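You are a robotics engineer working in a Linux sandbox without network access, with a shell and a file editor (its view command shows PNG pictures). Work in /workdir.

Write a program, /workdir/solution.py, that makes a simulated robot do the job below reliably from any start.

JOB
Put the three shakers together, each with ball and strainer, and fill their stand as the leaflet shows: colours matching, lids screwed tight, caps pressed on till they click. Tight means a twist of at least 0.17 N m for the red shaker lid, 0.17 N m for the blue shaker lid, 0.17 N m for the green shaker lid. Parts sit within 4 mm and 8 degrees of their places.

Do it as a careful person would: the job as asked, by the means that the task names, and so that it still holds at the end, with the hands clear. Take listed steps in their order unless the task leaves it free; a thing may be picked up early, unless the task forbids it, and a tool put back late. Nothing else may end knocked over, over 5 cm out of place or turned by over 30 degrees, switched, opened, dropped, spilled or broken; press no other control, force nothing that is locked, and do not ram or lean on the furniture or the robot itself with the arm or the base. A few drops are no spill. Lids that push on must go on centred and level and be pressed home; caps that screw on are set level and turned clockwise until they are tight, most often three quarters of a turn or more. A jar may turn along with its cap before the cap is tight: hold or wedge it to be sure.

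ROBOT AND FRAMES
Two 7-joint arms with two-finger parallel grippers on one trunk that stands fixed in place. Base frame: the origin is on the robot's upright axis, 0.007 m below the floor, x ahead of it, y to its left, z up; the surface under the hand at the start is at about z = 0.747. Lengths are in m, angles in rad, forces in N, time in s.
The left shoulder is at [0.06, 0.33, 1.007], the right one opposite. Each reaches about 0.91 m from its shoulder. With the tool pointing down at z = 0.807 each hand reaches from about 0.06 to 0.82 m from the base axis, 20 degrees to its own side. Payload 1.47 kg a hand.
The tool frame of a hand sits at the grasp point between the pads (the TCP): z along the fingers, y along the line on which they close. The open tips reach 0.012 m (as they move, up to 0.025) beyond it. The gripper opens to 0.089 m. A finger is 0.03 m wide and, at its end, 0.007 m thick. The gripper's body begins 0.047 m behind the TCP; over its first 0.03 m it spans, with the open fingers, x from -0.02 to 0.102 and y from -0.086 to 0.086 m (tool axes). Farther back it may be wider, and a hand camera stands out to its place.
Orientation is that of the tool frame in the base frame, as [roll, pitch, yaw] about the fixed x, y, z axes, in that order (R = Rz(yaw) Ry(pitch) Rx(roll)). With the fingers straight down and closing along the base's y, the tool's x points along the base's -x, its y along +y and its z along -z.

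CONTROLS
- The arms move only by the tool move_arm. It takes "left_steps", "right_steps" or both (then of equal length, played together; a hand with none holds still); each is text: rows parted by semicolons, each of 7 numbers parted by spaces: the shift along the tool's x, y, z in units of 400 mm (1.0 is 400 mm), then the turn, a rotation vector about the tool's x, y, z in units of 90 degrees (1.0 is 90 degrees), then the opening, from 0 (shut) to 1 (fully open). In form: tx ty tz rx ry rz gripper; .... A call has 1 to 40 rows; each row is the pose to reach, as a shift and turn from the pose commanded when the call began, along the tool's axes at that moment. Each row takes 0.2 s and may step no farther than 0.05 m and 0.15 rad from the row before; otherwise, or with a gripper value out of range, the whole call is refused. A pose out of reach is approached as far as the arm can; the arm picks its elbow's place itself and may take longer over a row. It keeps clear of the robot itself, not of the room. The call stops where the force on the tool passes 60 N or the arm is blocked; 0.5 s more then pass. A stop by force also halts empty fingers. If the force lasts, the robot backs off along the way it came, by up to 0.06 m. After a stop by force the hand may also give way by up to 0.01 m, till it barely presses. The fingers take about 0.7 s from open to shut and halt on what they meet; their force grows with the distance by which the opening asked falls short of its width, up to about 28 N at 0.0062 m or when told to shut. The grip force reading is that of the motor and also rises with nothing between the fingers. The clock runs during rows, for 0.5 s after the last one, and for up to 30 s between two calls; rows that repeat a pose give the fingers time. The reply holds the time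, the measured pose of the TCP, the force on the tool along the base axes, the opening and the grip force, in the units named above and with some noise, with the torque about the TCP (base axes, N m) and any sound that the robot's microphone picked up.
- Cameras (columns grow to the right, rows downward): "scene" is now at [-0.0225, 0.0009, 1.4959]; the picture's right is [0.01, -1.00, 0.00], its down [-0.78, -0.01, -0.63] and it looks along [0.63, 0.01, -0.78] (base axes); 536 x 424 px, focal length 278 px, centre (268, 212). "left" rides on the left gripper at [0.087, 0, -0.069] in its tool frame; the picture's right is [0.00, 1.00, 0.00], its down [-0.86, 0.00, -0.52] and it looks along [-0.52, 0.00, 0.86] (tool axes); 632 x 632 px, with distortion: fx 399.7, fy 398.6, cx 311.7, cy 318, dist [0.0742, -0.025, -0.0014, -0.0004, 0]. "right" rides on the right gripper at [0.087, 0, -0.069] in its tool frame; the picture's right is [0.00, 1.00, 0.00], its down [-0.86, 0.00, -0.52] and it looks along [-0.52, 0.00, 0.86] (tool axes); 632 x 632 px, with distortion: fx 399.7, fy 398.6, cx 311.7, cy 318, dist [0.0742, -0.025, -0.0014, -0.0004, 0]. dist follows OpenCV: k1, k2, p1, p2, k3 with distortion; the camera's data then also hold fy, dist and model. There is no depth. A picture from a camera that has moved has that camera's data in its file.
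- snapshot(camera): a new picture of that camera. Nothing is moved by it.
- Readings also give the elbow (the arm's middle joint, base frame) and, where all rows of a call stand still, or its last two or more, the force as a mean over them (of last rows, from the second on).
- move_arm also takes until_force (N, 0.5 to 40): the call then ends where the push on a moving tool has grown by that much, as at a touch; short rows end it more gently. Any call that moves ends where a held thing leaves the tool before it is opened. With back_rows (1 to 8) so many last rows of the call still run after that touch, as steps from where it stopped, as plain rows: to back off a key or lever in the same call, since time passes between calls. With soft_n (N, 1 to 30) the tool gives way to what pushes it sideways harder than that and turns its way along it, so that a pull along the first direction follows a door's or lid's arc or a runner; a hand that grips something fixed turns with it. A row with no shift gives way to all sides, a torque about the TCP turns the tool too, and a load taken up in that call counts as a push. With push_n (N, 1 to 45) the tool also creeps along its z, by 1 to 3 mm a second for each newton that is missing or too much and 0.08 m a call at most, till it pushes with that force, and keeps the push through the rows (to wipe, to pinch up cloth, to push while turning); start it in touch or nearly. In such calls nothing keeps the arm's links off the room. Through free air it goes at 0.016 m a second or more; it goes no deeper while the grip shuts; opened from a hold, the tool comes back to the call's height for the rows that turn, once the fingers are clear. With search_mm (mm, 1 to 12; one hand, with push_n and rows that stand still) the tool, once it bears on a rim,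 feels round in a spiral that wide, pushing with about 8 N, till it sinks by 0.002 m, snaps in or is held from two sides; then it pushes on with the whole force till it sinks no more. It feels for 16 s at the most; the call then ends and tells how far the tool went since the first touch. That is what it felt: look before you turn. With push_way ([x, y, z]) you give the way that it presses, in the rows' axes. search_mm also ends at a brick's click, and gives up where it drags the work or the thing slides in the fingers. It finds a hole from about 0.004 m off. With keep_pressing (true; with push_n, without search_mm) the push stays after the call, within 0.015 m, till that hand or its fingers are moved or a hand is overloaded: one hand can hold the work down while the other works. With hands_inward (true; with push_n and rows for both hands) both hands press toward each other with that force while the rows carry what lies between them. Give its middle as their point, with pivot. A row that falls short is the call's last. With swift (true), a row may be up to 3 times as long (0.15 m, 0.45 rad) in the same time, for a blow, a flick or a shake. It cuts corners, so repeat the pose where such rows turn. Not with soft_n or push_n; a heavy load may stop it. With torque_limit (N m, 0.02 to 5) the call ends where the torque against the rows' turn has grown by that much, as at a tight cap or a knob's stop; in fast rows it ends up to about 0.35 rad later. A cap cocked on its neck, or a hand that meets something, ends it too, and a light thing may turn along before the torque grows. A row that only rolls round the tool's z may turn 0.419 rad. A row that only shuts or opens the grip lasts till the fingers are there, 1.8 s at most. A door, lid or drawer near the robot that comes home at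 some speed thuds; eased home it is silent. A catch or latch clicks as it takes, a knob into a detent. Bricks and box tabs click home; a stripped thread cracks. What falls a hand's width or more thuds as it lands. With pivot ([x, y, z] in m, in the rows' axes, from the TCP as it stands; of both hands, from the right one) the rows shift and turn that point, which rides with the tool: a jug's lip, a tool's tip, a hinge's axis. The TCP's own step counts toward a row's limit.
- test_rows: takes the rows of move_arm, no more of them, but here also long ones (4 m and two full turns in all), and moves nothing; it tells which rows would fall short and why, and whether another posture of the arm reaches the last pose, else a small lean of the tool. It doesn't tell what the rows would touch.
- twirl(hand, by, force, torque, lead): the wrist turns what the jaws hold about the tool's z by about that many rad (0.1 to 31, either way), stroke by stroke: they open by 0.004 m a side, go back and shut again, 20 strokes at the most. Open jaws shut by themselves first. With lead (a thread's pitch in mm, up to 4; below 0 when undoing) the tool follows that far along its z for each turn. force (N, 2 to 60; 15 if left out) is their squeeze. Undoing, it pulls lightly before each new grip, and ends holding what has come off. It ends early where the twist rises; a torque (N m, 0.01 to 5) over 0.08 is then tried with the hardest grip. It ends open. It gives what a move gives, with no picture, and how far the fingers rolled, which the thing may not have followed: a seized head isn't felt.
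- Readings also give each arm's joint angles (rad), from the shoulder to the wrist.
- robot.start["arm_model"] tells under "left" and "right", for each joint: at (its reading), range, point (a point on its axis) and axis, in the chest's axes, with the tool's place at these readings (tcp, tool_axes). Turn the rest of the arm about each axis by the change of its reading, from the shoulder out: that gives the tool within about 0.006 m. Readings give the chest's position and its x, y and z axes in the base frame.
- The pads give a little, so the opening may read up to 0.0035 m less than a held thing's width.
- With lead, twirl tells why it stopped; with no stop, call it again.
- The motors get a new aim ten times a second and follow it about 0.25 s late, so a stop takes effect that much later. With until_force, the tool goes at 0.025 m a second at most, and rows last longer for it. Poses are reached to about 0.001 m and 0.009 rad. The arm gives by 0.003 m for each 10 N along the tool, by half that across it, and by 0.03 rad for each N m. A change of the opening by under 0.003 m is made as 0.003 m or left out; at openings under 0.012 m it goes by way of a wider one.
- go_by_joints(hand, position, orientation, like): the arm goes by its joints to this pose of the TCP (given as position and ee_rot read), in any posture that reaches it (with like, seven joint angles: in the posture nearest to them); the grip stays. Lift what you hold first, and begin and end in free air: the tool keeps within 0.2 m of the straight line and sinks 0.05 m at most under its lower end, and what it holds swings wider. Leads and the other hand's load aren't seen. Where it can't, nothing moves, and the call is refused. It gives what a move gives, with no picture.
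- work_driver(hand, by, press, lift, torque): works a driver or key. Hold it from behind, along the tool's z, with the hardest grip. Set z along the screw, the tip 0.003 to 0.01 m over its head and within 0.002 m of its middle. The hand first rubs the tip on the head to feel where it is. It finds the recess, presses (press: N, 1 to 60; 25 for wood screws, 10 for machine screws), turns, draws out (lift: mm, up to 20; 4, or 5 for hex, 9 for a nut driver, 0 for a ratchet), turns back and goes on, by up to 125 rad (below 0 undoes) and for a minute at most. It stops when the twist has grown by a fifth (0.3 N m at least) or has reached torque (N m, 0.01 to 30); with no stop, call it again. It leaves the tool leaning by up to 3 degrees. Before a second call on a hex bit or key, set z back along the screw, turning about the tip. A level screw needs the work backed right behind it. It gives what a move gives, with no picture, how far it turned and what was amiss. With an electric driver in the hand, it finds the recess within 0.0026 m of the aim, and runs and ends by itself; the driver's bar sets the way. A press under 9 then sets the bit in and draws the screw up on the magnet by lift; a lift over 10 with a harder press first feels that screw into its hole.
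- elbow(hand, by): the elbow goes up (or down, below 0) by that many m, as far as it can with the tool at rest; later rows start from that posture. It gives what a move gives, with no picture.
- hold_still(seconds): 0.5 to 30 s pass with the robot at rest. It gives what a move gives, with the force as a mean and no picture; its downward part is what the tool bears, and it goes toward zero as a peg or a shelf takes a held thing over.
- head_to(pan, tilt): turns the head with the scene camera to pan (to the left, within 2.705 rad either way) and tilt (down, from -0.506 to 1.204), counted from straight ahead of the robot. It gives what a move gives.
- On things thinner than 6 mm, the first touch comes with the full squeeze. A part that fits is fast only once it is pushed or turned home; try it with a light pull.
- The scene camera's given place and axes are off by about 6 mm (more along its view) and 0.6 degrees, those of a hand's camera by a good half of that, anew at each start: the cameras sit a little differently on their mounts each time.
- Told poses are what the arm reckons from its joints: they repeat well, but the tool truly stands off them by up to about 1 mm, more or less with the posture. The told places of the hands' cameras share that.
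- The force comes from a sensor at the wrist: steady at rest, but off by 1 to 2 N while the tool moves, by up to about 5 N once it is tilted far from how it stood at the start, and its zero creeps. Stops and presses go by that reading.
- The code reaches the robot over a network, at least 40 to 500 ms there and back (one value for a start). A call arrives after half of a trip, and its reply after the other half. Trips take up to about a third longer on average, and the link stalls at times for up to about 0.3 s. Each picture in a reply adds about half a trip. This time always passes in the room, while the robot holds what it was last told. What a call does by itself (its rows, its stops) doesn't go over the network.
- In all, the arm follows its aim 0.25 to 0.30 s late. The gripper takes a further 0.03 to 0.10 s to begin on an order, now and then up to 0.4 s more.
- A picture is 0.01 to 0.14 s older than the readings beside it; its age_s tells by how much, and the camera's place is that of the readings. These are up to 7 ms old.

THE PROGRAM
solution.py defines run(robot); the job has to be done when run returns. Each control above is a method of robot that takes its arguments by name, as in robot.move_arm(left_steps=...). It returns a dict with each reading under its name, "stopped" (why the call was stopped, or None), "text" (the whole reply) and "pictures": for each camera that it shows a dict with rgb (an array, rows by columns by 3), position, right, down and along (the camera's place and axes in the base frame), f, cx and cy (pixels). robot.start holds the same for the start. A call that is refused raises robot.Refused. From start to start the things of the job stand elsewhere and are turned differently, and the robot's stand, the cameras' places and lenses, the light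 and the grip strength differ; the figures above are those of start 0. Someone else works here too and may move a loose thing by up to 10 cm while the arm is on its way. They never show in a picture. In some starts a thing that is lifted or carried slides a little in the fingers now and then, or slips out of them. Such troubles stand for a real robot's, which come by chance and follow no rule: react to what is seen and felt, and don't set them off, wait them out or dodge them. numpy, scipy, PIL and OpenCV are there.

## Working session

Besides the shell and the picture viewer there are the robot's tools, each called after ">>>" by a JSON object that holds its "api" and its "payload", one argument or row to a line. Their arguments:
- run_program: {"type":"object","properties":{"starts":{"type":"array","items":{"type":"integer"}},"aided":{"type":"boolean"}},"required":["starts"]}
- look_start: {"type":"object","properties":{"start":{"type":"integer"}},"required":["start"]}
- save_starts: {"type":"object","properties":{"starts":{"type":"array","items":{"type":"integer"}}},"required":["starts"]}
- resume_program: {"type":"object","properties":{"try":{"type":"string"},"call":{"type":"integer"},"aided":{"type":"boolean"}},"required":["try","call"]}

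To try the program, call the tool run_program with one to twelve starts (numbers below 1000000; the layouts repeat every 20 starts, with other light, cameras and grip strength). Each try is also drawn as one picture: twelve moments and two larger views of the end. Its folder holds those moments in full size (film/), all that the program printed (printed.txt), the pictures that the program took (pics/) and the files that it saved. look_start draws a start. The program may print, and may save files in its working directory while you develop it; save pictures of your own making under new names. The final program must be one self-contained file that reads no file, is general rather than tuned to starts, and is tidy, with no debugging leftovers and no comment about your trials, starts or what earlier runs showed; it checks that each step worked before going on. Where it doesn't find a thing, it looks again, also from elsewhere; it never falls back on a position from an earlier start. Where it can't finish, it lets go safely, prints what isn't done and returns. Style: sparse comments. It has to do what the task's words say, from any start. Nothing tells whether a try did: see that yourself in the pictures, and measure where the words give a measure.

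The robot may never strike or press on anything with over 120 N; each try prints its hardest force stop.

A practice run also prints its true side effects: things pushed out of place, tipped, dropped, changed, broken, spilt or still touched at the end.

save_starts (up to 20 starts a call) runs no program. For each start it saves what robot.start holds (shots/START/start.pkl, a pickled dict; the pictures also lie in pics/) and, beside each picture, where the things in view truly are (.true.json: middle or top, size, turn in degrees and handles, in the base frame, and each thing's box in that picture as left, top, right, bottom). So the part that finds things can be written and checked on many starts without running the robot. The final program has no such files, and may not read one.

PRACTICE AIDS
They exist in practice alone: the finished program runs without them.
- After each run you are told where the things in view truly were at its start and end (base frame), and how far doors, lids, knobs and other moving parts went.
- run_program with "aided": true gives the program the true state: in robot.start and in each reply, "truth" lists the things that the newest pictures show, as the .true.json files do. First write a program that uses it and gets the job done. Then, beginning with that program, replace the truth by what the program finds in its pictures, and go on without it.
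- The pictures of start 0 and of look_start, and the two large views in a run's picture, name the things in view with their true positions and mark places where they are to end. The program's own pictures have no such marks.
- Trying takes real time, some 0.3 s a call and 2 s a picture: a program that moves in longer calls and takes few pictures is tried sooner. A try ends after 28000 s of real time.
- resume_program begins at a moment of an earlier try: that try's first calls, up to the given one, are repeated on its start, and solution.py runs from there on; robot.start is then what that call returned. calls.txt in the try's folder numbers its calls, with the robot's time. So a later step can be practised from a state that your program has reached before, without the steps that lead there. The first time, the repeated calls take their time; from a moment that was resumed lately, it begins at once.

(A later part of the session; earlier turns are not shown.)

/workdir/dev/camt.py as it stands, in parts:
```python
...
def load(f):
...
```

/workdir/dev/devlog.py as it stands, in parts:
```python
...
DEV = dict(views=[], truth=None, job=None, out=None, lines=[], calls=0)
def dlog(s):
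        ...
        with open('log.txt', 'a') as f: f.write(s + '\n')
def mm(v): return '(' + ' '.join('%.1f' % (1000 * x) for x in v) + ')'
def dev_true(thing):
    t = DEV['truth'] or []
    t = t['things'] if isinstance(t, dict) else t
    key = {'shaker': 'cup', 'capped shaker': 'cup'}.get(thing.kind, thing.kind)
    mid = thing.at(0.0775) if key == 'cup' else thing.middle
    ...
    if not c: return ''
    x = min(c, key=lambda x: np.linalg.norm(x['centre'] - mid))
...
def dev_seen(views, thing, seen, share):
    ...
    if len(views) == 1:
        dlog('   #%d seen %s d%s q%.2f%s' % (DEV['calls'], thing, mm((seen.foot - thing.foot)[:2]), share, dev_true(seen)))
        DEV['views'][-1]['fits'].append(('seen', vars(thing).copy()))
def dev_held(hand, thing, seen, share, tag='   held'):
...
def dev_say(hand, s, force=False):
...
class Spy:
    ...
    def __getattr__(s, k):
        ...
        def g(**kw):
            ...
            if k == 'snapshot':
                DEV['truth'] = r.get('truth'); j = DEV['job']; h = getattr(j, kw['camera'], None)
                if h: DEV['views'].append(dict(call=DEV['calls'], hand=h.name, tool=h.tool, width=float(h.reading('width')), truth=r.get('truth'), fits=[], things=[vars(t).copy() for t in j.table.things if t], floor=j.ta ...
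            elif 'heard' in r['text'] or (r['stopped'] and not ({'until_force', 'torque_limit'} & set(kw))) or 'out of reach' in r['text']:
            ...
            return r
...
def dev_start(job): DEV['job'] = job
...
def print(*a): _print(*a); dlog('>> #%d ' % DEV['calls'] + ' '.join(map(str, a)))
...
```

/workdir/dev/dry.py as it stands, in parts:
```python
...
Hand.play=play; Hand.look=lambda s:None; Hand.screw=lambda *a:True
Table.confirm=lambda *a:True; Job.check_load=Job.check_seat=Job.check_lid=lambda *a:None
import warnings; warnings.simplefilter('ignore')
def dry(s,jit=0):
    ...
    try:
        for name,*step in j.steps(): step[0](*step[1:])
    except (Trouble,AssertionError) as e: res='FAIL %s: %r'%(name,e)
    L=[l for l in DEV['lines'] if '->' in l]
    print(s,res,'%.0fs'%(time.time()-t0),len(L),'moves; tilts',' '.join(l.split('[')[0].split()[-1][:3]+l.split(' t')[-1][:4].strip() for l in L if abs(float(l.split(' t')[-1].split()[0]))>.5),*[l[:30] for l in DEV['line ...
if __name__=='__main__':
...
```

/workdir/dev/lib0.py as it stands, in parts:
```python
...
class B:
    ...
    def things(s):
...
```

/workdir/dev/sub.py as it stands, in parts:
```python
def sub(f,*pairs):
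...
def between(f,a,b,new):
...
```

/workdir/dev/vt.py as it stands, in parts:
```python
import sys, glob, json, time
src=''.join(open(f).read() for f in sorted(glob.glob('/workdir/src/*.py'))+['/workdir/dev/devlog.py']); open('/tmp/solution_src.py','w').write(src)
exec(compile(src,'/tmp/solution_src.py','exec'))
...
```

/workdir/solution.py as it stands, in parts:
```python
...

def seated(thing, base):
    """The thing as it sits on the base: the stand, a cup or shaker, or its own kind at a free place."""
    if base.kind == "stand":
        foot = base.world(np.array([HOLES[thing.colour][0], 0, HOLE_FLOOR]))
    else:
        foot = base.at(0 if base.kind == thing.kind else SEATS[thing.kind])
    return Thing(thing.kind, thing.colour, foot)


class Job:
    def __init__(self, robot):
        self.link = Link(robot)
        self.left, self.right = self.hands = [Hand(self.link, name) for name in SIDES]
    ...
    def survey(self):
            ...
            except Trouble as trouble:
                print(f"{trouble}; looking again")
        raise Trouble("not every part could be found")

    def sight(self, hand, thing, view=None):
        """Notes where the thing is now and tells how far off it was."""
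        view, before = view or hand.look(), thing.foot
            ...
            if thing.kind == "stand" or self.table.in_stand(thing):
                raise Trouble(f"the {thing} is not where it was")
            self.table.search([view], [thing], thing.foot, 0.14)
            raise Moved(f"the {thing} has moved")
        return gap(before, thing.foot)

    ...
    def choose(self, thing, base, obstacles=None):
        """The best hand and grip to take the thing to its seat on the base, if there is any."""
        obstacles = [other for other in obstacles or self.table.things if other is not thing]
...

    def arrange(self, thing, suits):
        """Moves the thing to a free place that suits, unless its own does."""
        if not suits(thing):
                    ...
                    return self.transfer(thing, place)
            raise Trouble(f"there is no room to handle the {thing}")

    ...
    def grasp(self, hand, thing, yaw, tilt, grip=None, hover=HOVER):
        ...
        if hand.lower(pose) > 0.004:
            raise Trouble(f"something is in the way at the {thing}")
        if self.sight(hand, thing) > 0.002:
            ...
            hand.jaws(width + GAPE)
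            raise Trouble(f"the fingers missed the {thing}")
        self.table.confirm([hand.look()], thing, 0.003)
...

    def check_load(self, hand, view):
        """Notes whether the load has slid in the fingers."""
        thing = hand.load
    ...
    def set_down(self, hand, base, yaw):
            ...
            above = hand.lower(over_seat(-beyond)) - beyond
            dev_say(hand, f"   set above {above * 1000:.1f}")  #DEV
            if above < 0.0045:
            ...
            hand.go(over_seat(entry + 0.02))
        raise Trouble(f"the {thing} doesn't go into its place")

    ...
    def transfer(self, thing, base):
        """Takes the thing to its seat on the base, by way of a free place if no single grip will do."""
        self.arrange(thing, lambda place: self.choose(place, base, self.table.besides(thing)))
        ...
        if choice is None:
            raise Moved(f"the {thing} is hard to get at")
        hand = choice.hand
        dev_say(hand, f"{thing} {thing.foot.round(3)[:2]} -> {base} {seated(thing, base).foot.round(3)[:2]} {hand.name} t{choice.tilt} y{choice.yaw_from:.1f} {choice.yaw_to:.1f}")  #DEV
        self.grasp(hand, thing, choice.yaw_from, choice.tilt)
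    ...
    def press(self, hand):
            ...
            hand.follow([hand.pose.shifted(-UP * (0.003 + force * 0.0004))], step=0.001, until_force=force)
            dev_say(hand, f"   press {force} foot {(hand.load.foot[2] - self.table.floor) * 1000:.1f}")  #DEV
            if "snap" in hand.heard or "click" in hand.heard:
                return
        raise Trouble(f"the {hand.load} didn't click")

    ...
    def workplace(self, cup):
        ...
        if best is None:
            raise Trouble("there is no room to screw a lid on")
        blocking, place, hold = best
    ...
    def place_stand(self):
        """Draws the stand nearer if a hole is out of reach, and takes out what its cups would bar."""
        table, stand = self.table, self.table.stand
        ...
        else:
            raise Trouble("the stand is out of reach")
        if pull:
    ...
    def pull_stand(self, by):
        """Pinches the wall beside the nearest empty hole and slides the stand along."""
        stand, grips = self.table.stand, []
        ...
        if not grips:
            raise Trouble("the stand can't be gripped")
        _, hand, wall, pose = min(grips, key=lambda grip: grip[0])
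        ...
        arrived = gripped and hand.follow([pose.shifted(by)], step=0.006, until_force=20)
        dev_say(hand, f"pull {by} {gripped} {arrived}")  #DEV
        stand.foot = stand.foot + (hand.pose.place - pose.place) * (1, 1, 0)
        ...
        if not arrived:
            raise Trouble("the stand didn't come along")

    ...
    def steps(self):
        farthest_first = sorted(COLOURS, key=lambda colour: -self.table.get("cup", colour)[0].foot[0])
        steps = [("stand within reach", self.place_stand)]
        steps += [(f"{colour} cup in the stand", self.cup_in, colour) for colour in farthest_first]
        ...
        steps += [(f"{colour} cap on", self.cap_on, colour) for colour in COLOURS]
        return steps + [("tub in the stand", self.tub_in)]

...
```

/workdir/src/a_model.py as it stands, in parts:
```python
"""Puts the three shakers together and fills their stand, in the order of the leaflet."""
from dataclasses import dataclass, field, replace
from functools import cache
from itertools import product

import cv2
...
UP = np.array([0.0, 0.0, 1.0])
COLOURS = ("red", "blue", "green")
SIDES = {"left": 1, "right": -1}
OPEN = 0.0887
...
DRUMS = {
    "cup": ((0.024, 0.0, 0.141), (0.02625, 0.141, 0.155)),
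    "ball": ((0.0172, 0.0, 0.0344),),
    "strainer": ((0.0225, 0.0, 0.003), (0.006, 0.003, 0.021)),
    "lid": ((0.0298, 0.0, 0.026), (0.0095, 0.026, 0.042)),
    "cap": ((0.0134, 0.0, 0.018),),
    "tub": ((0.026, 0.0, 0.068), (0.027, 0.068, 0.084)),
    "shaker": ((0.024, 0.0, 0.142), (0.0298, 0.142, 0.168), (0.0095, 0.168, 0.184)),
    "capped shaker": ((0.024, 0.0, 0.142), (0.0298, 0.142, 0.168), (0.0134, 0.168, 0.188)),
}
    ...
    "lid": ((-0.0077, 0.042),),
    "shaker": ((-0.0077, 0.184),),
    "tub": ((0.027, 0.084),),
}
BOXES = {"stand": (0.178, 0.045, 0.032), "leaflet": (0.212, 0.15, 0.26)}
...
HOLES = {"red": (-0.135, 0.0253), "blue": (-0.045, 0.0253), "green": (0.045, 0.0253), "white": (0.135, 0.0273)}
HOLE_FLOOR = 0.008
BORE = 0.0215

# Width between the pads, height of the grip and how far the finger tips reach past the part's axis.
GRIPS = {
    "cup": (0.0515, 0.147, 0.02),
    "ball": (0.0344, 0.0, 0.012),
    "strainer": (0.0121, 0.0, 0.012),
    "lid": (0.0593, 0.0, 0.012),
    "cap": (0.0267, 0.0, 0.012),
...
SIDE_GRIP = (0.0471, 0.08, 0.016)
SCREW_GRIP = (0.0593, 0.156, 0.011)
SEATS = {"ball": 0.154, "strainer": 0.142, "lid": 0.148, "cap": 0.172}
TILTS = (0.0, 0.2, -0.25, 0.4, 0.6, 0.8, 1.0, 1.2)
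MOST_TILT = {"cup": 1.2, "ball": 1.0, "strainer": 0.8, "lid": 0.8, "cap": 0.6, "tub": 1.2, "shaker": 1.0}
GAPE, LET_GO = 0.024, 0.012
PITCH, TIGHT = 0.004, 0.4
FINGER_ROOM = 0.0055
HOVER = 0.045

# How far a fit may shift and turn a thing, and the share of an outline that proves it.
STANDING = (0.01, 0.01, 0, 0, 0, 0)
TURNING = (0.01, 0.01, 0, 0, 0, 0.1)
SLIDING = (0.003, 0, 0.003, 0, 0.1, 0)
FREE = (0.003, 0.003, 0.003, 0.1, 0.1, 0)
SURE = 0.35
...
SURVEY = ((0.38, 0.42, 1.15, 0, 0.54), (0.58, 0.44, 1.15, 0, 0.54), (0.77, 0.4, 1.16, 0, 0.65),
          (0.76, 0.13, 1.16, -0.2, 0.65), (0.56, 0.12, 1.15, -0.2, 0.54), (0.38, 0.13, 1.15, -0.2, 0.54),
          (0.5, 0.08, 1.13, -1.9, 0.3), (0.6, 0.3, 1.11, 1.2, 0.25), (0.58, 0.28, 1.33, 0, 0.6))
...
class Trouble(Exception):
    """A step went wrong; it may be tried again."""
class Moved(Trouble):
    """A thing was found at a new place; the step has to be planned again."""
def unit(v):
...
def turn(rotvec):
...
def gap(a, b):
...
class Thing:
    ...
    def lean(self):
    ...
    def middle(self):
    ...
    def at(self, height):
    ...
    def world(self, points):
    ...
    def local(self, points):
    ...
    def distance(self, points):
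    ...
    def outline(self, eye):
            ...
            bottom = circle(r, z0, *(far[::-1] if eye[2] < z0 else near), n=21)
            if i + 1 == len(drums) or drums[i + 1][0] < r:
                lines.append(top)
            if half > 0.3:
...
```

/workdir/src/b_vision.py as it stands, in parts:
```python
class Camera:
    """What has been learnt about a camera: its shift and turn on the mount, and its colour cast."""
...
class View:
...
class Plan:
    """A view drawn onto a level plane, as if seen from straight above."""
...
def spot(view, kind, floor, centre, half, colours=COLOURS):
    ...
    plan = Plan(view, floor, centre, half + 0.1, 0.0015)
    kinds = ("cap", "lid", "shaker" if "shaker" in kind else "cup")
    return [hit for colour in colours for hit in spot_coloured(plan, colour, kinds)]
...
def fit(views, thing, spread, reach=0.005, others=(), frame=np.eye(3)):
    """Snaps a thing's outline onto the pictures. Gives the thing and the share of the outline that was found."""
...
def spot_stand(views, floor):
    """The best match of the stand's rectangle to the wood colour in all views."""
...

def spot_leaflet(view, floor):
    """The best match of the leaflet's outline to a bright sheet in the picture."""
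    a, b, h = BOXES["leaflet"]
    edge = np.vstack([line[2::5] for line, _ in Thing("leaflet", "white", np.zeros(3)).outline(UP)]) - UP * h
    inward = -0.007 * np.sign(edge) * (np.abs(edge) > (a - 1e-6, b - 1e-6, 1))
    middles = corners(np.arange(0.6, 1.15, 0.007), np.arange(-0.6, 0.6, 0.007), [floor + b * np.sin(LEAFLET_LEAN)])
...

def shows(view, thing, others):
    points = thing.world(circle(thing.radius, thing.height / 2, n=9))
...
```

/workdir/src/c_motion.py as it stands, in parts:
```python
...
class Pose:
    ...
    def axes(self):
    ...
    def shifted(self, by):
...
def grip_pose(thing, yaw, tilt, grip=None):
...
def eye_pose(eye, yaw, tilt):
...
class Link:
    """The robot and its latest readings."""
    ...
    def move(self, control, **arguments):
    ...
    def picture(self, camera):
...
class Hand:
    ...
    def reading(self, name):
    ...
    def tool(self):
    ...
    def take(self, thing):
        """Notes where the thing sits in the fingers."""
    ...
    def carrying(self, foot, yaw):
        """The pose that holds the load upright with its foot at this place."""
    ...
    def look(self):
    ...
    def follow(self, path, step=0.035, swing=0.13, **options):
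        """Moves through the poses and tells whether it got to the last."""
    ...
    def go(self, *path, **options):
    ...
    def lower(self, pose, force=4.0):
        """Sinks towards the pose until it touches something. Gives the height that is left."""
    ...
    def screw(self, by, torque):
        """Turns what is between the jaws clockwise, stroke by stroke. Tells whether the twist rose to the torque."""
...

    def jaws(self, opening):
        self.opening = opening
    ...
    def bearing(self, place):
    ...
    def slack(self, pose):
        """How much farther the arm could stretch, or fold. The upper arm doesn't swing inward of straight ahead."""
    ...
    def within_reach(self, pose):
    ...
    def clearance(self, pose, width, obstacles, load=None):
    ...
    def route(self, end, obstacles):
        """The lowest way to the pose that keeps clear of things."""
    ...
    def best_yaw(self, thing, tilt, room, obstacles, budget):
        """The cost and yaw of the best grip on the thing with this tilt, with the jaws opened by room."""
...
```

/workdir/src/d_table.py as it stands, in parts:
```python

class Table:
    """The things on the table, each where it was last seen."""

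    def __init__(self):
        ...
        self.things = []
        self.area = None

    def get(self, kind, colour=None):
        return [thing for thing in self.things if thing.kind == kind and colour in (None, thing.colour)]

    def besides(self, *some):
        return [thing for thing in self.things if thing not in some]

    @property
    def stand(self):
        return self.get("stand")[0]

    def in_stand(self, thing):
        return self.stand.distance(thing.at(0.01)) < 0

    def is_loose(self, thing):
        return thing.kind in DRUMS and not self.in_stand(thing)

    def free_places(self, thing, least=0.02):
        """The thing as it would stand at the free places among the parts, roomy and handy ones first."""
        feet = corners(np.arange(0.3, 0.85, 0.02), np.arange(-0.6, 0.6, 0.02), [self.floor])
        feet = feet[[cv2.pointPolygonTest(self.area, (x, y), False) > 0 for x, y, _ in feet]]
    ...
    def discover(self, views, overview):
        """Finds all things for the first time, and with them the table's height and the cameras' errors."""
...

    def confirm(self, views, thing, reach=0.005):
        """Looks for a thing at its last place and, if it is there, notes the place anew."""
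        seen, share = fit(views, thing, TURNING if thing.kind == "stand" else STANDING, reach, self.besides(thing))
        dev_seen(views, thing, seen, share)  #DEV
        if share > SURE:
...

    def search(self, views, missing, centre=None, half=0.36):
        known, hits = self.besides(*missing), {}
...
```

View /workdir/dev/m.png

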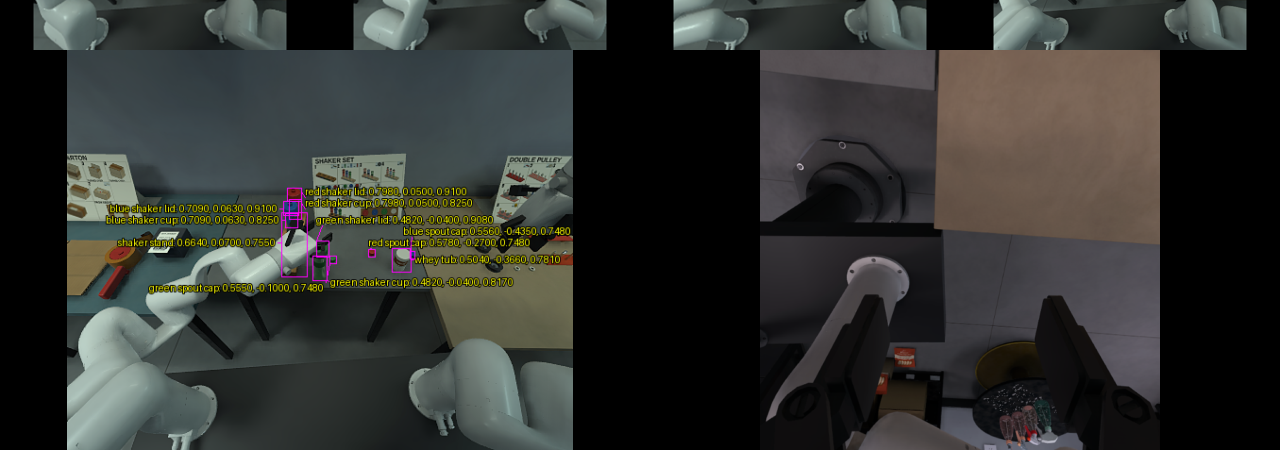

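```bash
cd /workdir/dev
cat > e.py <<'E'
from sub import *
sub('a_model.py',
('''    "shaker": ((0.024, 0.0, 0.142), (0.0298, 0.142, 0.168), (0.0095, 0.168, 0.184)),
''','''    "loose shaker": ((0.024, 0.0, 0.148), (0.0298, 0.148, 0.174), (0.0095, 0.174, 0.19)),
    "shaker": ((0.024, 0.0, 0.142), (0.0298, 0.142, 0.168), (0.0095, 0.168, 0.184)),
'''),
('''    "shaker": ((-0.0077, 0.184),),
''','''    "loose shaker": ((-0.0077, 0.19),),
    "shaker": ((-0.0077, 0.184),),
'''),
("BORE = 0.0215\n","BORE, BEVEL = 0.0215, 0.002\nFILLING = (\"ball\", \"strainer\", \"lid\", \"cap\")\nSTAGES = (\"cup\", \"cup\", \"cup\", \"loose shaker\", \"capped shaker\")\n"),
("""            if i + 1 == len(drums) or drums[i + 1][0] < r:
""","""            if r == DRUMS["lid"][0][0]:
                outward = unit(top * (1, 1, 0))
                top += BEVEL * (UP - outward) * np.clip(0.5 - 3 * (unit(eye - top) * (outward + UP)).sum(1), 0, 1)[:, None]
            if i + 1 == len(drums) or drums[i + 1][0] < r:
"""),
("STANDING = (0.01, 0.01, 0, 0, 0, 0)\nTURNING = (0.01, 0.01, 0, 0, 0, 0.1)","STANDING = (0.01, 0.01, 0.001, 0, 0, 0)\nTURNING = (0.01, 0.01, 0, 0, 0, 0.1)"),
("HOVER = 0.045\n","HOVER = 0.045\nREST = (0.0, -0.68, -0.38, 2.2, -0.24, 1.59, -0.34)\n"))
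sub('b_vision.py',("\n\n\n\ndef spot_leaflet","\n\ndef spot_leaflet"),
("def shows(view","""def wire_in(view, cup):
    \"\"\"How much the brightness varies on the cup's floor, seen from above.\"\"\"
    light = Plan(view, cup.foot[2] + 0.021, cup.foot, 0.011, 0.0005).light
    return light.std() / (light.mean() + 6)


def shows(view"""))
sub('c_motion.py',("    def jaws(self","""    def unwind(self):
        \"\"\"Brings the arm, at home, back into its usual posture.\"\"\"
        if np.abs(self.reading("joint angles") - REST).max() > 0.6:
            turned = Rotation.from_matrix(self.home.axes).as_euler("xyz")
            self.link.move("go_by_joints", hand=self.name, position=self.home.place.tolist(), orientation=turned.tolist(), like=list(REST))
            self.aim = self.tool

    def jaws(self"""))
between('d_table.py','    def get(self','    def besides','''    def get(self, kind, colour=None):
        return [thing for thing in self.things if thing.kind == kind and thing.colour in (colour, "white", "wire", "wood")]

    def vessel(self, colour):
        return next(thing for thing in self.things if thing.colour == colour and thing.height > 0.1)

    def pack(self, vessel, part):
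        self.things.remove(part)
        vessel.contents += (part,)
        vessel.kind = STAGES[len(vessel.contents)]

    def unpack(self, vessel):
        part, vessel.contents = vessel.contents[-1], vessel.contents[:-1]
        vessel.kind = "shaker" if part.kind == "cap" else "cup"
        part.foot = seated(part, vessel).foot
        self.things.append(part)
        return part

''')
sub('d_table.py',('''

class Table:''','''

def seated(thing, base):
    """The thing as it sits on the base: the stand, a cup or shaker, or its own kind at a free place."""
    if base.kind == "stand":
        foot = base.world(np.array([HOLES[thing.colour][0], 0, HOLE_FLOOR]))
    else:
        foot = base.at(0 if base.kind == thing.kind else SEATS[thing.kind])
    return Thing(thing.kind, thing.colour, foot)


class Table:'''),
('''    def is_loose(self, thing):''','''    def in_its_hole(self, thing):
        return np.linalg.norm(thing.foot - seated(thing, self.stand).foot) < 0.008 and thing.lean < 0.1

    def is_loose(self, thing):'''))
between('d_table.py','    def confirm(self','    def search(self','''    def confirm(self, views, thing, spread=STANDING):
        """Looks for a thing at its last place and, if it is there, notes the place anew."""
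        seen, share = thing, 0.0
        for reach in (0.004, 0.012):
            if share < 0.75:
                tried = fit(views, thing, TURNING if thing.kind == "stand" else spread, reach, self.besides(thing))
                seen, share = max((seen, share), tried, key=lambda result: result[1])
        dev_seen(views, thing, seen, share)  #DEV
        if share > SURE:
            thing.foot, thing.axes = seen.foot, seen.axes
        return share > SURE

    def take_stock(self, views):
        stand, before = self.stand, replace(self.stand)
        riders = [thing for thing in self.things[2:] if self.in_stand(thing)]
        if not self.confirm(views, stand):
            seen = spot_stand(views, self.floor) or stand
            stand.foot, stand.axes = seen.foot, seen.axes
            for thing in riders:
                thing.foot = stand.world(before.local(thing.foot))
            if not self.confirm(views, stand):
                raise Trouble("the stand is not to be seen")
        self.search(views, [thing for thing in self.things[2:] if not self.confirm(views, thing)])

''')
E
python3 e.py; cat > ../src/e_job.py <<'E'


@dataclass
class Choice:
    hand: Hand
    tilt: float
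    yaw_from: float
    yaw_to: float


@dataclass
class Hold:
    """A grip on a cup from the side, and the things that have to make room for screwing its lid on."""
    hand: Hand
    pose: Pose
    blocking: list


class Mover:
    """Looks at things and carries them about."""

    def __init__(self, robot):
        self.link = Link(robot)
        self.hands = [Hand(self.link, name) for name in SIDES]
        self.table = Table()
        self.tried = []

    def other(self, hand):
        return self.hands[hand is self.hands[0]]

    def wake(self):
        for hand in self.hands:
            raised = hand.pose.shifted(UP * (hand.home.place[2] - hand.pose.place[2]))
            hand.go(raised, raised, replace(hand.home, yaw=raised.yaw / 2), hand.home)
            hand.unwind()

    def park(self, hand):
        if hand.pose is not hand.home:
            hand.go(*hand.route(hand.home, self.table.besides(hand.load)))
            hand.unwind()

    def travel(self, hand, pose):
        if self.other(hand).opening:
            self.park(self.other(hand))
        for _ in range(2):
            if hand.follow(hand.route(pose, self.table.besides(hand.load))):
                return
            if self.link.reply["stopped"]:
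                break
        raise Trouble(f"the {hand.name} arm fell short")

    def rise(self, hand, height=HOVER):
        hand.follow([hand.within_reach(hand.pose.shifted(UP * height))], step=0.015)

    def survey(self):
        views = []
        for shift in ((0, 0, 0), (0.06, 0.07, -0.02), (-0.06, -0.09, -0.02)):
            for hand in self.hands:
                self.park(hand)
                hand.opening = OPEN
                for x, y, z, yaw, tilt in SURVEY:
                    eye = (np.array([x, y, z]) + shift) * (1, hand.side, 1)
                    self.travel(hand, hand.within_reach(eye_pose(eye, yaw * hand.side, tilt)))
                    views.append(hand.look())
                self.park(hand)
            try:
                if self.table.area is not None:
                    return self.table.take_stock(views)
                return self.table.discover(views, View(self.link.picture("scene"), Camera()))
            except Trouble as trouble:
                print(f"{trouble}; looking again")
        raise Trouble("not every part could be found")

    def sight(self, view, thing):
        """Notes where the thing is now and tells how far off it was."""
        before = thing.foot
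        if not self.table.confirm([view], thing):
            if not self.table.is_loose(thing):
                raise Trouble(f"the {thing} is not where it was")
            self.table.search([view], [thing], thing.foot, 0.14)
            raise Moved(f"the {thing} has moved")
        return gap(before, thing.foot)

    def choose(self, thing, base, obstacles=None):
        """The best hand and grip to take the thing to its seat on the base, if there is any."""
        obstacles = [other for other in obstacles or self.table.things if other is not thing]
        around_thing = [other for other in obstacles if other.kind in BOXES or gap(other.foot, thing.foot) > 0.012]
        around_seat = [other for other in obstacles if other.kind in BOXES or other is not base]
        least, best = 10.0, None
        for tilt, hand in product([t for t in TILTS if t <= MOST_TILT[thing.kind]], self.hands):
            cost = 1.5 * abs(tilt) + 0.3 * (tilt < 0) + 0.5 * self.tried.count((hand, tilt))
            cost_to, yaw_to = hand.best_yaw(seated(thing, base), tilt, LET_GO, around_seat, least - cost)
            cost_from, yaw_from = hand.best_yaw(thing, tilt, GAPE, around_thing, least - cost - cost_to)
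            if cost + cost_to + cost_from < least:
                least, best = cost + cost_to + cost_from, Choice(hand, tilt, yaw_from, yaw_to)
        return best

    def grasp(self, hand, thing, yaw, tilt, grip=None, hover=HOVER):
        width = (grip or GRIPS[thing.kind])[0]
        hand.opening = width + GAPE
        self.travel(hand, grip_pose(thing, yaw, tilt, grip).shifted(UP * hover))
        self.sight(hand.look(), thing)
        if hand.lower(grip_pose(thing, yaw, tilt, grip)) > 0.004:
            raise Trouble(f"something is in the way at the {thing}")
        from_above = thing.foot
        if self.sight(hand.look(), thing) > (0.008 if thing.kind == "ball" else 0.002):
            hand.go(grip_pose(thing, yaw, tilt, grip))
        else:
            thing.foot = from_above
        if abs(hand.jaws(0) - width) > 0.004:
            raise Trouble(f"the fingers missed the {thing}")
        if thing.kind != "ball" and not self.table.confirm([hand.look()], thing):
            raise Trouble(f"the {thing} sits badly in the fingers")

    def check_load(self, hand, view):
        """Notes whether the load has slid in the fingers."""
        thing = hand.load
        if thing.kind not in ("ball", "strainer"):
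            seen, share = fit([view], thing, SLIDING, 0.006, frame=hand.tool[1])
            dev_held(hand, thing, seen, share)  #DEV
            if share > SURE and max(np.linalg.norm(seen.at(z) - thing.at(z)) for z in (0, thing.height)) > 0.0022:
                thing.foot, thing.axes = seen.foot, seen.axes
                hand.take(thing)

    def set_down(self, hand, base, yaw):
        """Lines the load up over its seat and lowers it until it sits, feeling round if it catches on a rim."""
        thing = hand.load
        entry = 0.0 if base.kind == thing.kind else base.at(base.height)[2] - seated(thing, base).foot[2]
        beyond = 0.0 if thing.kind == "ball" and entry else 0.006

        def over_seat(height, ahead=0.0, aside=0.0):
            return hand.carrying(seated(thing, base).foot + turn(UP * yaw) @ (ahead, aside, height), yaw)

        for nudge in ((0, 0), (0, 0), (0.0018, 0), (-0.0018, 0), (0, 0.0015), (0, -0.0015))[:6 if entry else 2]:
            self.travel(hand, over_seat(entry + 0.02, -0.05 * (base.kind != "stand" and entry > 0)))
            view = hand.look()
            self.check_load(hand, view)
            if entry:
                self.sight(view, base)
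            hand.go(*(over_seat(entry + height, *nudge) for height in (0.02, 0.02, 0.008)), step=0.015)
            above = hand.lower(over_seat(-beyond, *nudge)) - beyond
            dev_say(hand, f"   set above {above * 1000:.1f}")  #DEV
            if above < (0.6 * entry or 0.009):
                return
            hand.go(over_seat(entry + 0.02, *nudge))
        raise Trouble(f"the {thing} doesn't go into its place")

    def press(self, hand):
        for force in (10, 20, 30, 40):
            hand.follow([hand.pose.shifted(-UP * (0.003 + force * 0.0004))], step=0.001, until_force=force)
            dev_say(hand, f"   press {force} foot {(hand.load.foot[2] - self.table.floor) * 1000:.1f}")  #DEV
            if "snap" in hand.heard or "click" in hand.heard:
                return
        raise Trouble(f"the {hand.load} didn't click")

    def let_go(self, hand):
        narrow, hand.load = hand.reading("width") < 0.02, None
        hand.jaws(hand.reading("width") + (0.007 if narrow else LET_GO))
        self.rise(hand)

    def check_seat(self, hand, thing, base):
        seat = seated(thing, base)
        thing.foot, thing.axes = seat.foot, seat.axes
        if thing.kind == "ball" and base.kind == "cup":
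            self.travel(hand, hand.within_reach(eye_pose(base.at(0.3), hand.pose.yaw, max(hand.pose.tilt, 0.45))))
            wire = wire_in(hand.look(), base)
            dev_say(hand, f"   wire {wire:.2f}")  #DEV
            if wire < 0.08:
                raise Trouble(f"the ball is not in the {base}")
        else:
            if not self.table.confirm([hand.look()], thing, FREE):
                raise Trouble(f"the {thing} is not in its place")
            if thing.lean > 0.12 or gap(thing.foot, seat.foot) > 0.009 or thing.foot[2] - seat.foot[2] > 0.006:
                raise Moved(f"the {thing} sits askew")
            thing.foot, thing.axes = np.array([*thing.middle[:2], seat.foot[2]]), seat.axes

    def transfer(self, thing, base):
        """Takes the thing to its seat on the base, by way of a free place if no single grip will do."""
        self.arrange(thing, lambda place: self.choose(place, base, self.table.besides(thing)))
        choice = self.choose(thing, base)
        if choice is None:
            raise Moved(f"the {thing} is hard to get at")
        hand = choice.hand
        dev_say(hand, f"{thing} {thing.foot.round(3)[:2]} -> {base} {seated(thing, base).foot.round(3)[:2]} {hand.name} t{choice.tilt} y{choice.yaw_from:.1f} {choice.yaw_to:.1f}")  #DEV
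        self.tried.append((hand, choice.tilt))
        self.grasp(hand, thing, choice.yaw_from, choice.tilt)
        hand.take(thing)
        self.rise(hand)
        self.set_down(hand, base, choice.yaw_to)
        if thing.kind == "cap" and base.kind == "shaker":
            self.press(hand)
        self.let_go(hand)
        self.check_seat(hand, thing, base)
        self.tried.clear()

    def arrange(self, thing, suits):
        """Moves the thing to a free place that suits, unless its own does."""
        if not suits(thing):
            for place in self.table.free_places(thing):
                if suits(place) and self.choose(thing, place):
                    return self.transfer(thing, place)
            raise Trouble(f"there is no room to handle the {thing}")

    def free_hands(self):
        """Puts down what the hands hold and takes them out of the way."""
        for hand in sorted(self.hands, key=lambda hand: hand.pose.tilt):
            if hand.load:
                self.rise(hand)
                for place in self.table.free_places(hand.load):
                    yaw = hand.best_yaw(place, hand.pose.tilt, LET_GO, self.table.besides(hand.load), 10.0)[1]
                    if yaw is not None:
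                        self.set_down(hand, place, yaw)
                        break
            if not hand.opening:
                self.let_go(hand)
            self.park(hand)


class Job(Mover):
    """The leaflet's steps."""

    def place_stand(self):
        """Draws the stand nearer if a hole is out of reach, and takes out what its cups would bar."""
        table, stand = self.table, self.table.stand
        way = unit(np.array([-stand.foot[0], 0.1 - stand.foot[1], 0]))
        for pull in np.arange(0, 0.26, 0.02):
            if self.can_fill(replace(stand, foot=stand.foot + way * pull)):
                break
        else:
            raise Trouble("the stand is out of reach")
        if pull:
            lane = [replace(stand, foot=stand.foot + way * s) for s in np.linspace(0, pull + 0.02, 5)]
            for thing in filter(table.is_loose, table.things):
                if min(ghost.distance(thing.at(0.01)) for ghost in lane) < thing.radius + 0.008:
                    self.arrange(thing, lambda at: min(ghost.distance(at.at(0.01)) for ghost in lane) > at.radius + 0.03)
            self.pull_stand(way * (pull + 0.02))
        cups = [seated(Thing("shaker", colour, None), stand) for colour in COLOURS]
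        for thing in [thing for thing in table.things if table.is_loose(thing) and thing.kind != "cup"]:
            later = cups + [other for other in table.besides(thing) if other.kind != "cup"]
            self.arrange(thing, lambda at: self.choose(at, at, later))
        table.ready = True

    def can_fill(self, stand):
        shakers = [seated(Thing("shaker", colour, None), stand) for colour in COLOURS]
        fixed = [self.table.things[0], stand] + shakers
        loads = [seated(Thing("tub", "white", None), stand)] + shakers
        loads += [seated(Thing(kind, "white", None), shaker) for kind in ("strainer", "cap") for shaker in shakers]
        return all(self.choose(thing, thing, [other for other in fixed if gap(other.foot, thing.foot) > 0.012]) for thing in loads)

    def pull_stand(self, by):
        """Pinches the wall beside the nearest empty hole and slides the stand along."""
        stand, grips = self.table.stand, []
        for (x, _), side, tilt, hand in product(HOLES.values(), (1, -1), (0.0, 0.25, 0.5), self.hands):
            ahead = stand.axes[:, 0] * np.sign(stand.axes[:, 0] @ (stand.foot - hand.shoulder))
            wall = replace(stand, foot=stand.world(np.array([x, side * 0.033, 0])))
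            pose = grip_pose(wall, np.arctan2(ahead[1], ahead[0]), tilt)
            if hand.slack(pose.shifted(UP * HOVER)) > 0.01 and hand.clearance(pose, 0.046, self.table.besides(stand)) > 0.008:
                grips.append((tilt + 3 * wall.foot[0], hand, stand.local(wall.foot), pose))
        if not grips:
            raise Trouble("the stand can't be gripped")
        _, hand, wall, pose = min(grips, key=lambda grip: grip[0])
        hand.opening = 0.046
        self.travel(hand, pose.shifted(UP * HOVER))
        self.sight(hand.look(), stand)
        pose = grip_pose(replace(stand, foot=stand.world(wall)), pose.yaw, pose.tilt)
        gripped = hand.lower(pose) < 0.004 and abs(hand.jaws(0) - GRIPS["stand"][0]) < 0.005
        arrived = gripped and hand.follow([pose.shifted(by)], step=0.006, until_force=20)
        dev_say(hand, f"pull {by} {gripped} {arrived}")  #DEV
        stand.foot = stand.foot + (hand.pose.place - pose.place) * (1, 1, 0)
        hand.jaws(0.04)
        self.rise(hand)
        self.sight(hand.look(), stand)
        if not arrived:
            raise Trouble("the stand didn't come along")

    def hold_at(self, place, others):
        """The best way to hold a cup at this place while the other hand turns its lid, if there is any."""
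        holds, top = [], grip_pose(replace(place, kind="shaker"), 0, 0).shifted(UP * HOVER)
        close = [thing for thing in others if thing.distance(place.at(0.15)) < 0.085 or thing.distance(place.at(0.01)) < 0.045]
        for hand, yaw in product(self.hands, (1.57, 1.35, 1.8, 1.2, 2.0)):
            pose = grip_pose(place, -hand.side * yaw, np.pi / 2, SIDE_GRIP)
            if self.other(hand).slack(top) > 0.012 and hand.slack(pose) > 0.02 and (pose.place - 0.247 * pose.ahead)[0] > 0.27:
                blocking = [thing for thing in others if thing in close or hand.clearance(pose, OPEN, [thing]) < 0.012]
                if all(map(self.table.is_loose, blocking)):
                    holds.append(Hold(hand, pose, blocking))
        return min(holds, key=lambda hold: len(hold.blocking) + 2 * self.tried.count((hold.hand, hold.pose.yaw)), default=None)

    def make_room(self, place, hold):
        for thing in hold.blocking:
            self.arrange(thing, lambda at: hold.hand.clearance(hold.pose, OPEN, [at]) > 0.03 and gap(at.foot, place.foot) > 0.12)

    def take_out(self, cup):
        """Puts the cup on a cleared place where one hand can hold it and the other turn its lid."""
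        options = []
        for place in self.table.free_places(cup, 0.0):
            nearby = [replace(place, foot=place.foot + (x, y, 0)) for x, y in ((0, 0), (0.004, 0.004), (0.004, -0.004), (-0.005, 0))]
            holds = list(takewhile(bool, (self.hold_at(near, self.table.besides(cup)) for near in nearby)))
            if len(holds) == len(nearby):
                options.append((max(len(hold.blocking) for hold in holds), place, holds[0]))
                if not options[-1][0]:
                    break
        if not options:
            raise Trouble("there is no room to screw a lid on")
        _, place, hold = min(options, key=lambda option: option[0])
        self.make_room(place, hold)
        self.transfer(cup, place)

    def add(self, kind, colour):
        vessel = self.table.vessel(colour)
        if kind == "lid" and (self.table.in_stand(vessel) or not self.hold_at(vessel, self.table.besides(vessel))):
            self.take_out(vessel)
        parts = sorted(self.table.get(kind, colour), key=lambda part: (gap(part.foot, vessel.foot) > 0.02, -part.foot[1]))
        part = next((part for part in parts if self.choose(part, vessel)), None) or next(
            (part for part in parts if self.choose(part, part)), parts[0])
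        self.transfer(part, vessel)
        self.table.pack(vessel, part)

    def tighten(self, colour):
        """One hand holds the cup from the side while the other turns the lid."""
        shaker = self.table.vessel(colour)
        hold = self.hold_at(shaker, self.table.besides(shaker))
        if not hold:
            self.arrange(self.table.unpack(shaker), lambda at: gap(at.foot, shaker.foot) > 0.05)
            raise Moved(f"the {shaker} can't be held where it stands")
        self.make_room(shaker, hold)
        holder, hand = hold.hand, self.other(hold.hand)
        self.tried.append((holder, hold.pose.yaw))
        self.park(holder)
        self.grasp(holder, shaker, hold.pose.yaw, np.pi / 2, SIDE_GRIP, 0.12)
        dev_say(holder, f"holding {holder.name} yaw {hold.pose.yaw} q {holder.reading('joint angles')} elbow {holder.reading('elbow')}")  #DEV
        lid = seated(shaker.contents[-1], shaker)
        over = grip_pose(shaker, hand.bearing(shaker.foot), 0, SCREW_GRIP).shifted(UP * 0.04)
        hand.opening = SCREW_GRIP[0] + 0.016
        self.travel(hand, over)
        if not self.table.confirm([hand.look()], lid, others=()):
            raise Trouble(f"the {lid} is not on its cup")
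        grip = grip_pose(replace(shaker, foot=np.array([*lid.foot[:2], self.table.floor])), over.yaw + 1.0, 0, SCREW_GRIP)
        hand.go(grip.shifted(UP * 0.04))
        if hand.lower(grip) > 0.004:
            raise Trouble(f"something is in the way at the {lid}")
        tight = hand.screw(16, TIGHT)
        self.rise(hand)
        self.travel(hand, over)
        home = self.table.confirm([hand.look()], lid, others=()) and lid.foot[2] - self.table.floor < DRUMS["shaker"][1][1] + 0.0035
        dev_say(hand, f"   lid at {(lid.foot[2] - self.table.floor) * 1000:.1f}")  #DEV
        shaker.foot = np.array([*lid.foot[:2], self.table.floor])
        self.park(hand)
        holder.jaws(OPEN)
        self.rise(holder, 0.13)
        if not (tight and home):
            raise Moved(f"the {lid} is not tight yet")
        shaker.kind = "shaker"

    def steps(self):
        """Each step as (name, whether it is done, how to do it)."""
        table = self.table
        vessels, tub = [table.vessel(colour) for colour in COLOURS], table.get("tub")[0]

        def adding(kind, vessel):
            return f"{vessel.colour} shaker's {kind}", len(vessel.contents) > FILLING.index(kind), partial(self.add, kind, vessel.colour)

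        yield "stand within reach", table.ready, self.place_stand
        for cup in sorted(vessels, key=lambda cup: -cup.foot[0]):
            yield f"{cup.colour} cup in the stand", table.in_its_hole(cup) or len(cup.contents) > 1, partial(self.transfer, cup, table.stand)
        for kind, cup in product(("ball", "strainer"), vessels):
            yield adding(kind, cup)
        for shaker in vessels:
            yield adding("lid", shaker)
            yield f"{shaker.colour} lid tight", shaker.kind in ("shaker", "capped shaker"), partial(self.tighten, shaker.colour)
            yield f"{shaker.colour} shaker in the stand", table.in_its_hole(shaker), partial(self.transfer, shaker, table.stand)
        for shaker in vessels:
            yield adding("cap", shaker)
        yield "tub in the stand", table.in_its_hole(tub), partial(self.transfer, tub, table.stand)

    def left_to_do(self):
        return {name: action for name, done, action in self.steps() if not done}

    def work(self):
        """Does the first open step until none is left. After trouble, and at the end, it looks over the whole table."""
        failures, looked = Counter(), True
        while (todo := self.left_to_do()) or not looked:
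            name, action = next(iter(todo.items()), ("last look", self.survey))
            try:
                action()
                looked = not todo
            except Trouble as trouble:
                print(f"{name}: {trouble}")
                failures[name] += 1
                if failures[name] > 5 or not todo:
                    raise
                if not isinstance(trouble, Moved) or any(hand.load for hand in self.hands):
                    self.free_hands()
                    self.survey()


def run(robot):
    job = Job(robot)
    dev_start(job)  #DEV
    try:
        job.wake()
        job.survey()
        job.work()
        print("All three shakers and the tub are in the stand.")
    except Trouble as trouble:
        with suppress(Trouble):
            job.free_hands()
        undone = "the whole job" if job.table.area is None else ", ".join(job.left_to_do()) or "the last check"
        print(f"Stopped because {trouble}. Not done: {undone}.")
E
cat > e.py <<'E'
from sub import *
sub('a_model.py',("from dataclasses import dataclass, field, replace\nfrom functools import cache\nfrom itertools import product\n","from collections import Counter\nfrom contextlib import suppress\nfrom dataclasses import dataclass, field, replace\nfrom functools import cache, partial\nfrom itertools import product, takewhile\n"))
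sub('d_table.py',("        self.area = None\n","        self.area = None\n        self.ready = False\n"),
("spread=STANDING):","spread=STANDING, others=None):"),
("        seen, share = thing, 0.0\n","        seen, share, others = thing, 0.0, self.besides(thing) if others is None else others\n"),("reach, self.besides(thing))\n                seen","reach, others)\n                seen"))
sub('b_vision.py',('''kinds = ("cap", "lid", "shaker" if "shaker" in kind else "cup")''','''kinds = ("cap", "lid", kind if "shaker" in kind else "cup")'''))
s=open('dry.py').read()
s=s.replace("Table.confirm=lambda *a:True; Job.check_load=Job.check_seat=Job.check_lid=lambda *a:None","""def conf(s,v,t,*a,others=None):
    if others is not None: t.foot=np.array([*t.foot[:2],s.floor+.142])
    return True
def seat(s,h,t,b): t.foot,t.axes=seated(t,b).foot,np.eye(3)
Table.confirm=conf; Job.check_load=Hand.unwind=lambda *a:None; Job.check_seat=seat""")
s=s.replace("        for name,*step in j.steps(): step[0](*step[1:])","        while (todo:=j.left_to_do()): name,a=next(iter(todo.items())); a()")
s=s.replace("*[l[:30] for l in DEV['lines'] if l.startswith('pull')]","*[l[:30] for l in DEV['lines'] if l.startswith('pull')],*[l.split()[3] for l in DEV['lines'] if l.startswith('holding')]")
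open('dry.py','w').write(s)
s=open('devlog.py').read()
s=s.replace("h = getattr(j, kw['camera'], None)","h = {h.name: h for h in j.hands}.get(kw['camera'])")
s=s.replace("{'shaker': 'cup', 'capped shaker': 'cup'}","{'shaker': 'cup', 'capped shaker': 'cup', 'loose shaker': 'cup'}")
s=s.replace("vars(thing).copy()","dev_flat(thing)").replace("vars(t).copy()","dev_flat(t)")
s=s.replace("def mm(v)","def dev_flat(t): return dict(vars(t), contents=(1,) * len(t.contents))\ndef mm(v)")
s=s.replace("'   #%d seen %s d%s q%.2f%s' % (DEV['calls'], thing, mm((seen.foot - thing.foot)[:2]), share,","'   #%d seen %s d%s lean%.0f q%.2f%s' % (DEV['calls'], thing, mm(seen.foot - thing.foot), np.degrees(seen.lean), share,")
s=s.replace("        DEV['views'][-1]['fits'].append(('seen', dev_flat(thing)))\n","        DEV['views'][-1]['fits'].append(('seen', dev_flat(thing)))\n    elif share < .6: dlog('   #%d stock %s q%.2f' % (DEV['calls'], thing, share))\n")
open('devlog.py','w').write(s)
E
python3 e.py; export OMP_NUM_THREADS=1; (python3 dry.py 0 1 2 3 4 5 6 7 8 9 10 11 > /tmp/a.txt 2>&1 & python3 dry.py 12 13 14 16 17 18 19 > /tmp/b.txt 2>&1; wait); cut -c1-250 /tmp/a.txt /tmp/b.txt; python3 dry.py 15
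```

```text
Traceback (most recent call last):
  File "/tmp/solution_src.py", line 686, in ask
    return getattr(self.robot, control)(**arguments)
           ~~~~~~~^^^^^^^^^^^^^^^^^^^^^
AttributeError: 'R' object has no attribute 'go_by_joints'

During handling of the above exception, another exception occurred:

Traceback (most recent call last):
  File "/workdir/dev/dry.py", line 42, in <module>
    for s in map(int,sys.argv[1:]): dry(s)
                                    ~~~^^^
  File "/workdir/dev/dry.py", line 35, in dry
    DEV['lines'].clear(); t0=time.time(); j.wake(); res='ok'
                                          ~~~~~~^^
  File "/tmp/solution_src.py", line 1009, in wake
    hand.unwind()
    ~~~~~~~~~~~^^
  File "/tmp/solution_src.py", line 799, in unwind
    self.link.move("go_by_joints", hand=self.name, position=self.home.place.tolist(), orientation=turned.tolist(), like=list(REST))
    ~~~~~~~~~~~~~~^^^^^^^^^^^^^^^^^^^^^^^^^^^^^^^^^^^^^^^^^^^^^^^^^^^^^^^^^^^^^^^^^^^^^^^^^^^^^^^^^^^^^^^^^^^^^^^^^^^^^^^^^^^^^^^^^
  File "/tmp/solution_src.py", line 691, in move
    self.reply = self.ask(control, **arguments)
                 ~~~~~~~~^^^^^^^^^^^^^^^^^^^^^^
  File "/tmp/solution_src.py", line 687, in ask
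    except self.robot.Refused as refusal:
           ^^^^^^^^^^^^^^^^^^
AttributeError: 'R' object has no attribute 'Refused'
Traceback (most recent call last):
  File "/tmp/solution_src.py", line 686, in ask
    return getattr(self.robot, control)(**arguments)
           ~~~~~~~^^^^^^^^^^^^^^^^^^^^^
AttributeError: 'R' object has no attribute 'go_by_joints'

During handling of the above exception, another exception occurred:

Traceback (most recent call last):
  File "/workdir/dev/dry.py", line 42, in <module>
    for s in map(int,sys.argv[1:]): dry(s)
                                    ~~~^^^
  File "/workdir/dev/dry.py", line 35, in dry
    DEV['lines'].clear(); t0=time.time(); j.wake(); res='ok'
                                          ~~~~~~^^
  File "/tmp/solution_src.py", line 1009, in wake
    hand.unwind()
    ~~~~~~~~~~~^^
  File "/tmp/solution_src.py", line 799, in unwind
    self.link.move("go_by_joints", hand=self.name, position=self.home.place.tolist(), orientation=turned.tolist(), like=list(REST))
    ~~~~~~~~~~~~~~^^^^^^^^^^^^^^^^^^^^^^^^^^^^^^^^^^^^^^^^^^^^^^^^^^^^^^^^^^^^^^^^^^^^^^^^^^^^^^^^^^^^^^^^^^^^^^^^^^^^^^^^^^^^^^^^^
  File "/tmp/solution_src.py", line 691, in move
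    self.reply = self.ask(control, **arguments)
                 ~~~~~~~~^^^^^^^^^^^^^^^^^^^^^^
  File "/tmp/solution_src.py", line 687, in ask
    except self.robot.Refused as refusal:
           ^^^^^^^^^^^^^^^^^^
AttributeError: 'R' object has no attribute 'Refused'Traceback (most recent call last):
  File "/workdir/dev/e.py", line 55, in <module>
    sub('d_table.py',('''
    ~~~^^^^^^^^^^^^^^^^^^
    
    
    ...<14 lines>...
    
    
        def is_loose(self, thing):'''))
        ^^^^^^^^^^^^^^^^^^^^^^^^^^^^^^^
  File "/workdir/dev/sub.py", line 4, in sub
    assert s.count(a)==1,(s.count(a),a)
           ^^^^^^^^^^^^^
AssertionError: (0, '\n\nclass Table:')
Traceback (most recent call last):
  File "/workdir/dev/e.py", line 3, in <module>
    sub('d_table.py',("        self.area = None\n","        self.area = None\n        self.ready = False\n"),
    ~~~^^^^^^^^^^^^^^^^^^^^^^^^^^^^^^^^^^^^^^^^^^^^^^^^^^^^^^^^^^^^^^^^^^^^^^^^^^^^^^^^^^^^^^^^^^^^^^^^^^^^^^
  File "/workdir/dev/sub.py", line 4, in sub
    assert s.count(a)==1,(s.count(a),a)
           ^^^^^^^^^^^^^
AssertionError: (0, 'spread=STANDING):')
Traceback (most recent call last):
  File "/tmp/solution_src.py", line 686, in ask
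    return getattr(self.robot, control)(**arguments)
           ~~~~~~~^^^^^^^^^^^^^^^^^^^^^
AttributeError: 'R' object has no attribute 'go_by_joints'

During handling of the above exception, another exception occurred:

Traceback (most recent call last):
  File "/workdir/dev/dry.py", line 42, in <module>
    for s in map(int,sys.argv[1:]): dry(s)
                                    ~~~^^^
  File "/workdir/dev/dry.py", line 35, in dry
    DEV['lines'].clear(); t0=time.time(); j.wake(); res='ok'
                                          ~~~~~~^^
  File "/tmp/solution_src.py", line 1009, in wake
    hand.unwind()
    ~~~~~~~~~~~^^
  File "/tmp/solution_src.py", line 799, in unwind
    self.link.move("go_by_joints", hand=self.name, position=self.home.place.tolist(), orientation=turned.tolist(), like=list(REST))
    ~~~~~~~~~~~~~~^^^^^^^^^^^^^^^^^^^^^^^^^^^^^^^^^^^^^^^^^^^^^^^^^^^^^^^^^^^^^^^^^^^^^^^^^^^^^^^^^^^^^^^^^^^^^^^^^^^^^^^^^^^^^^^^^
  File "/tmp/solution_src.py", line 691, in move
    self.reply = self.ask(control, **arguments)
                 ~~~~~~~~^^^^^^^^^^^^^^^^^^^^^^
  File "/tmp/solution_src.py", line 687, in ask
    except self.robot.Refused as refusal:
           ^^^^^^^^^^^^^^^^^^
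AttributeError: 'R' object has no attribute 'Refused'
```

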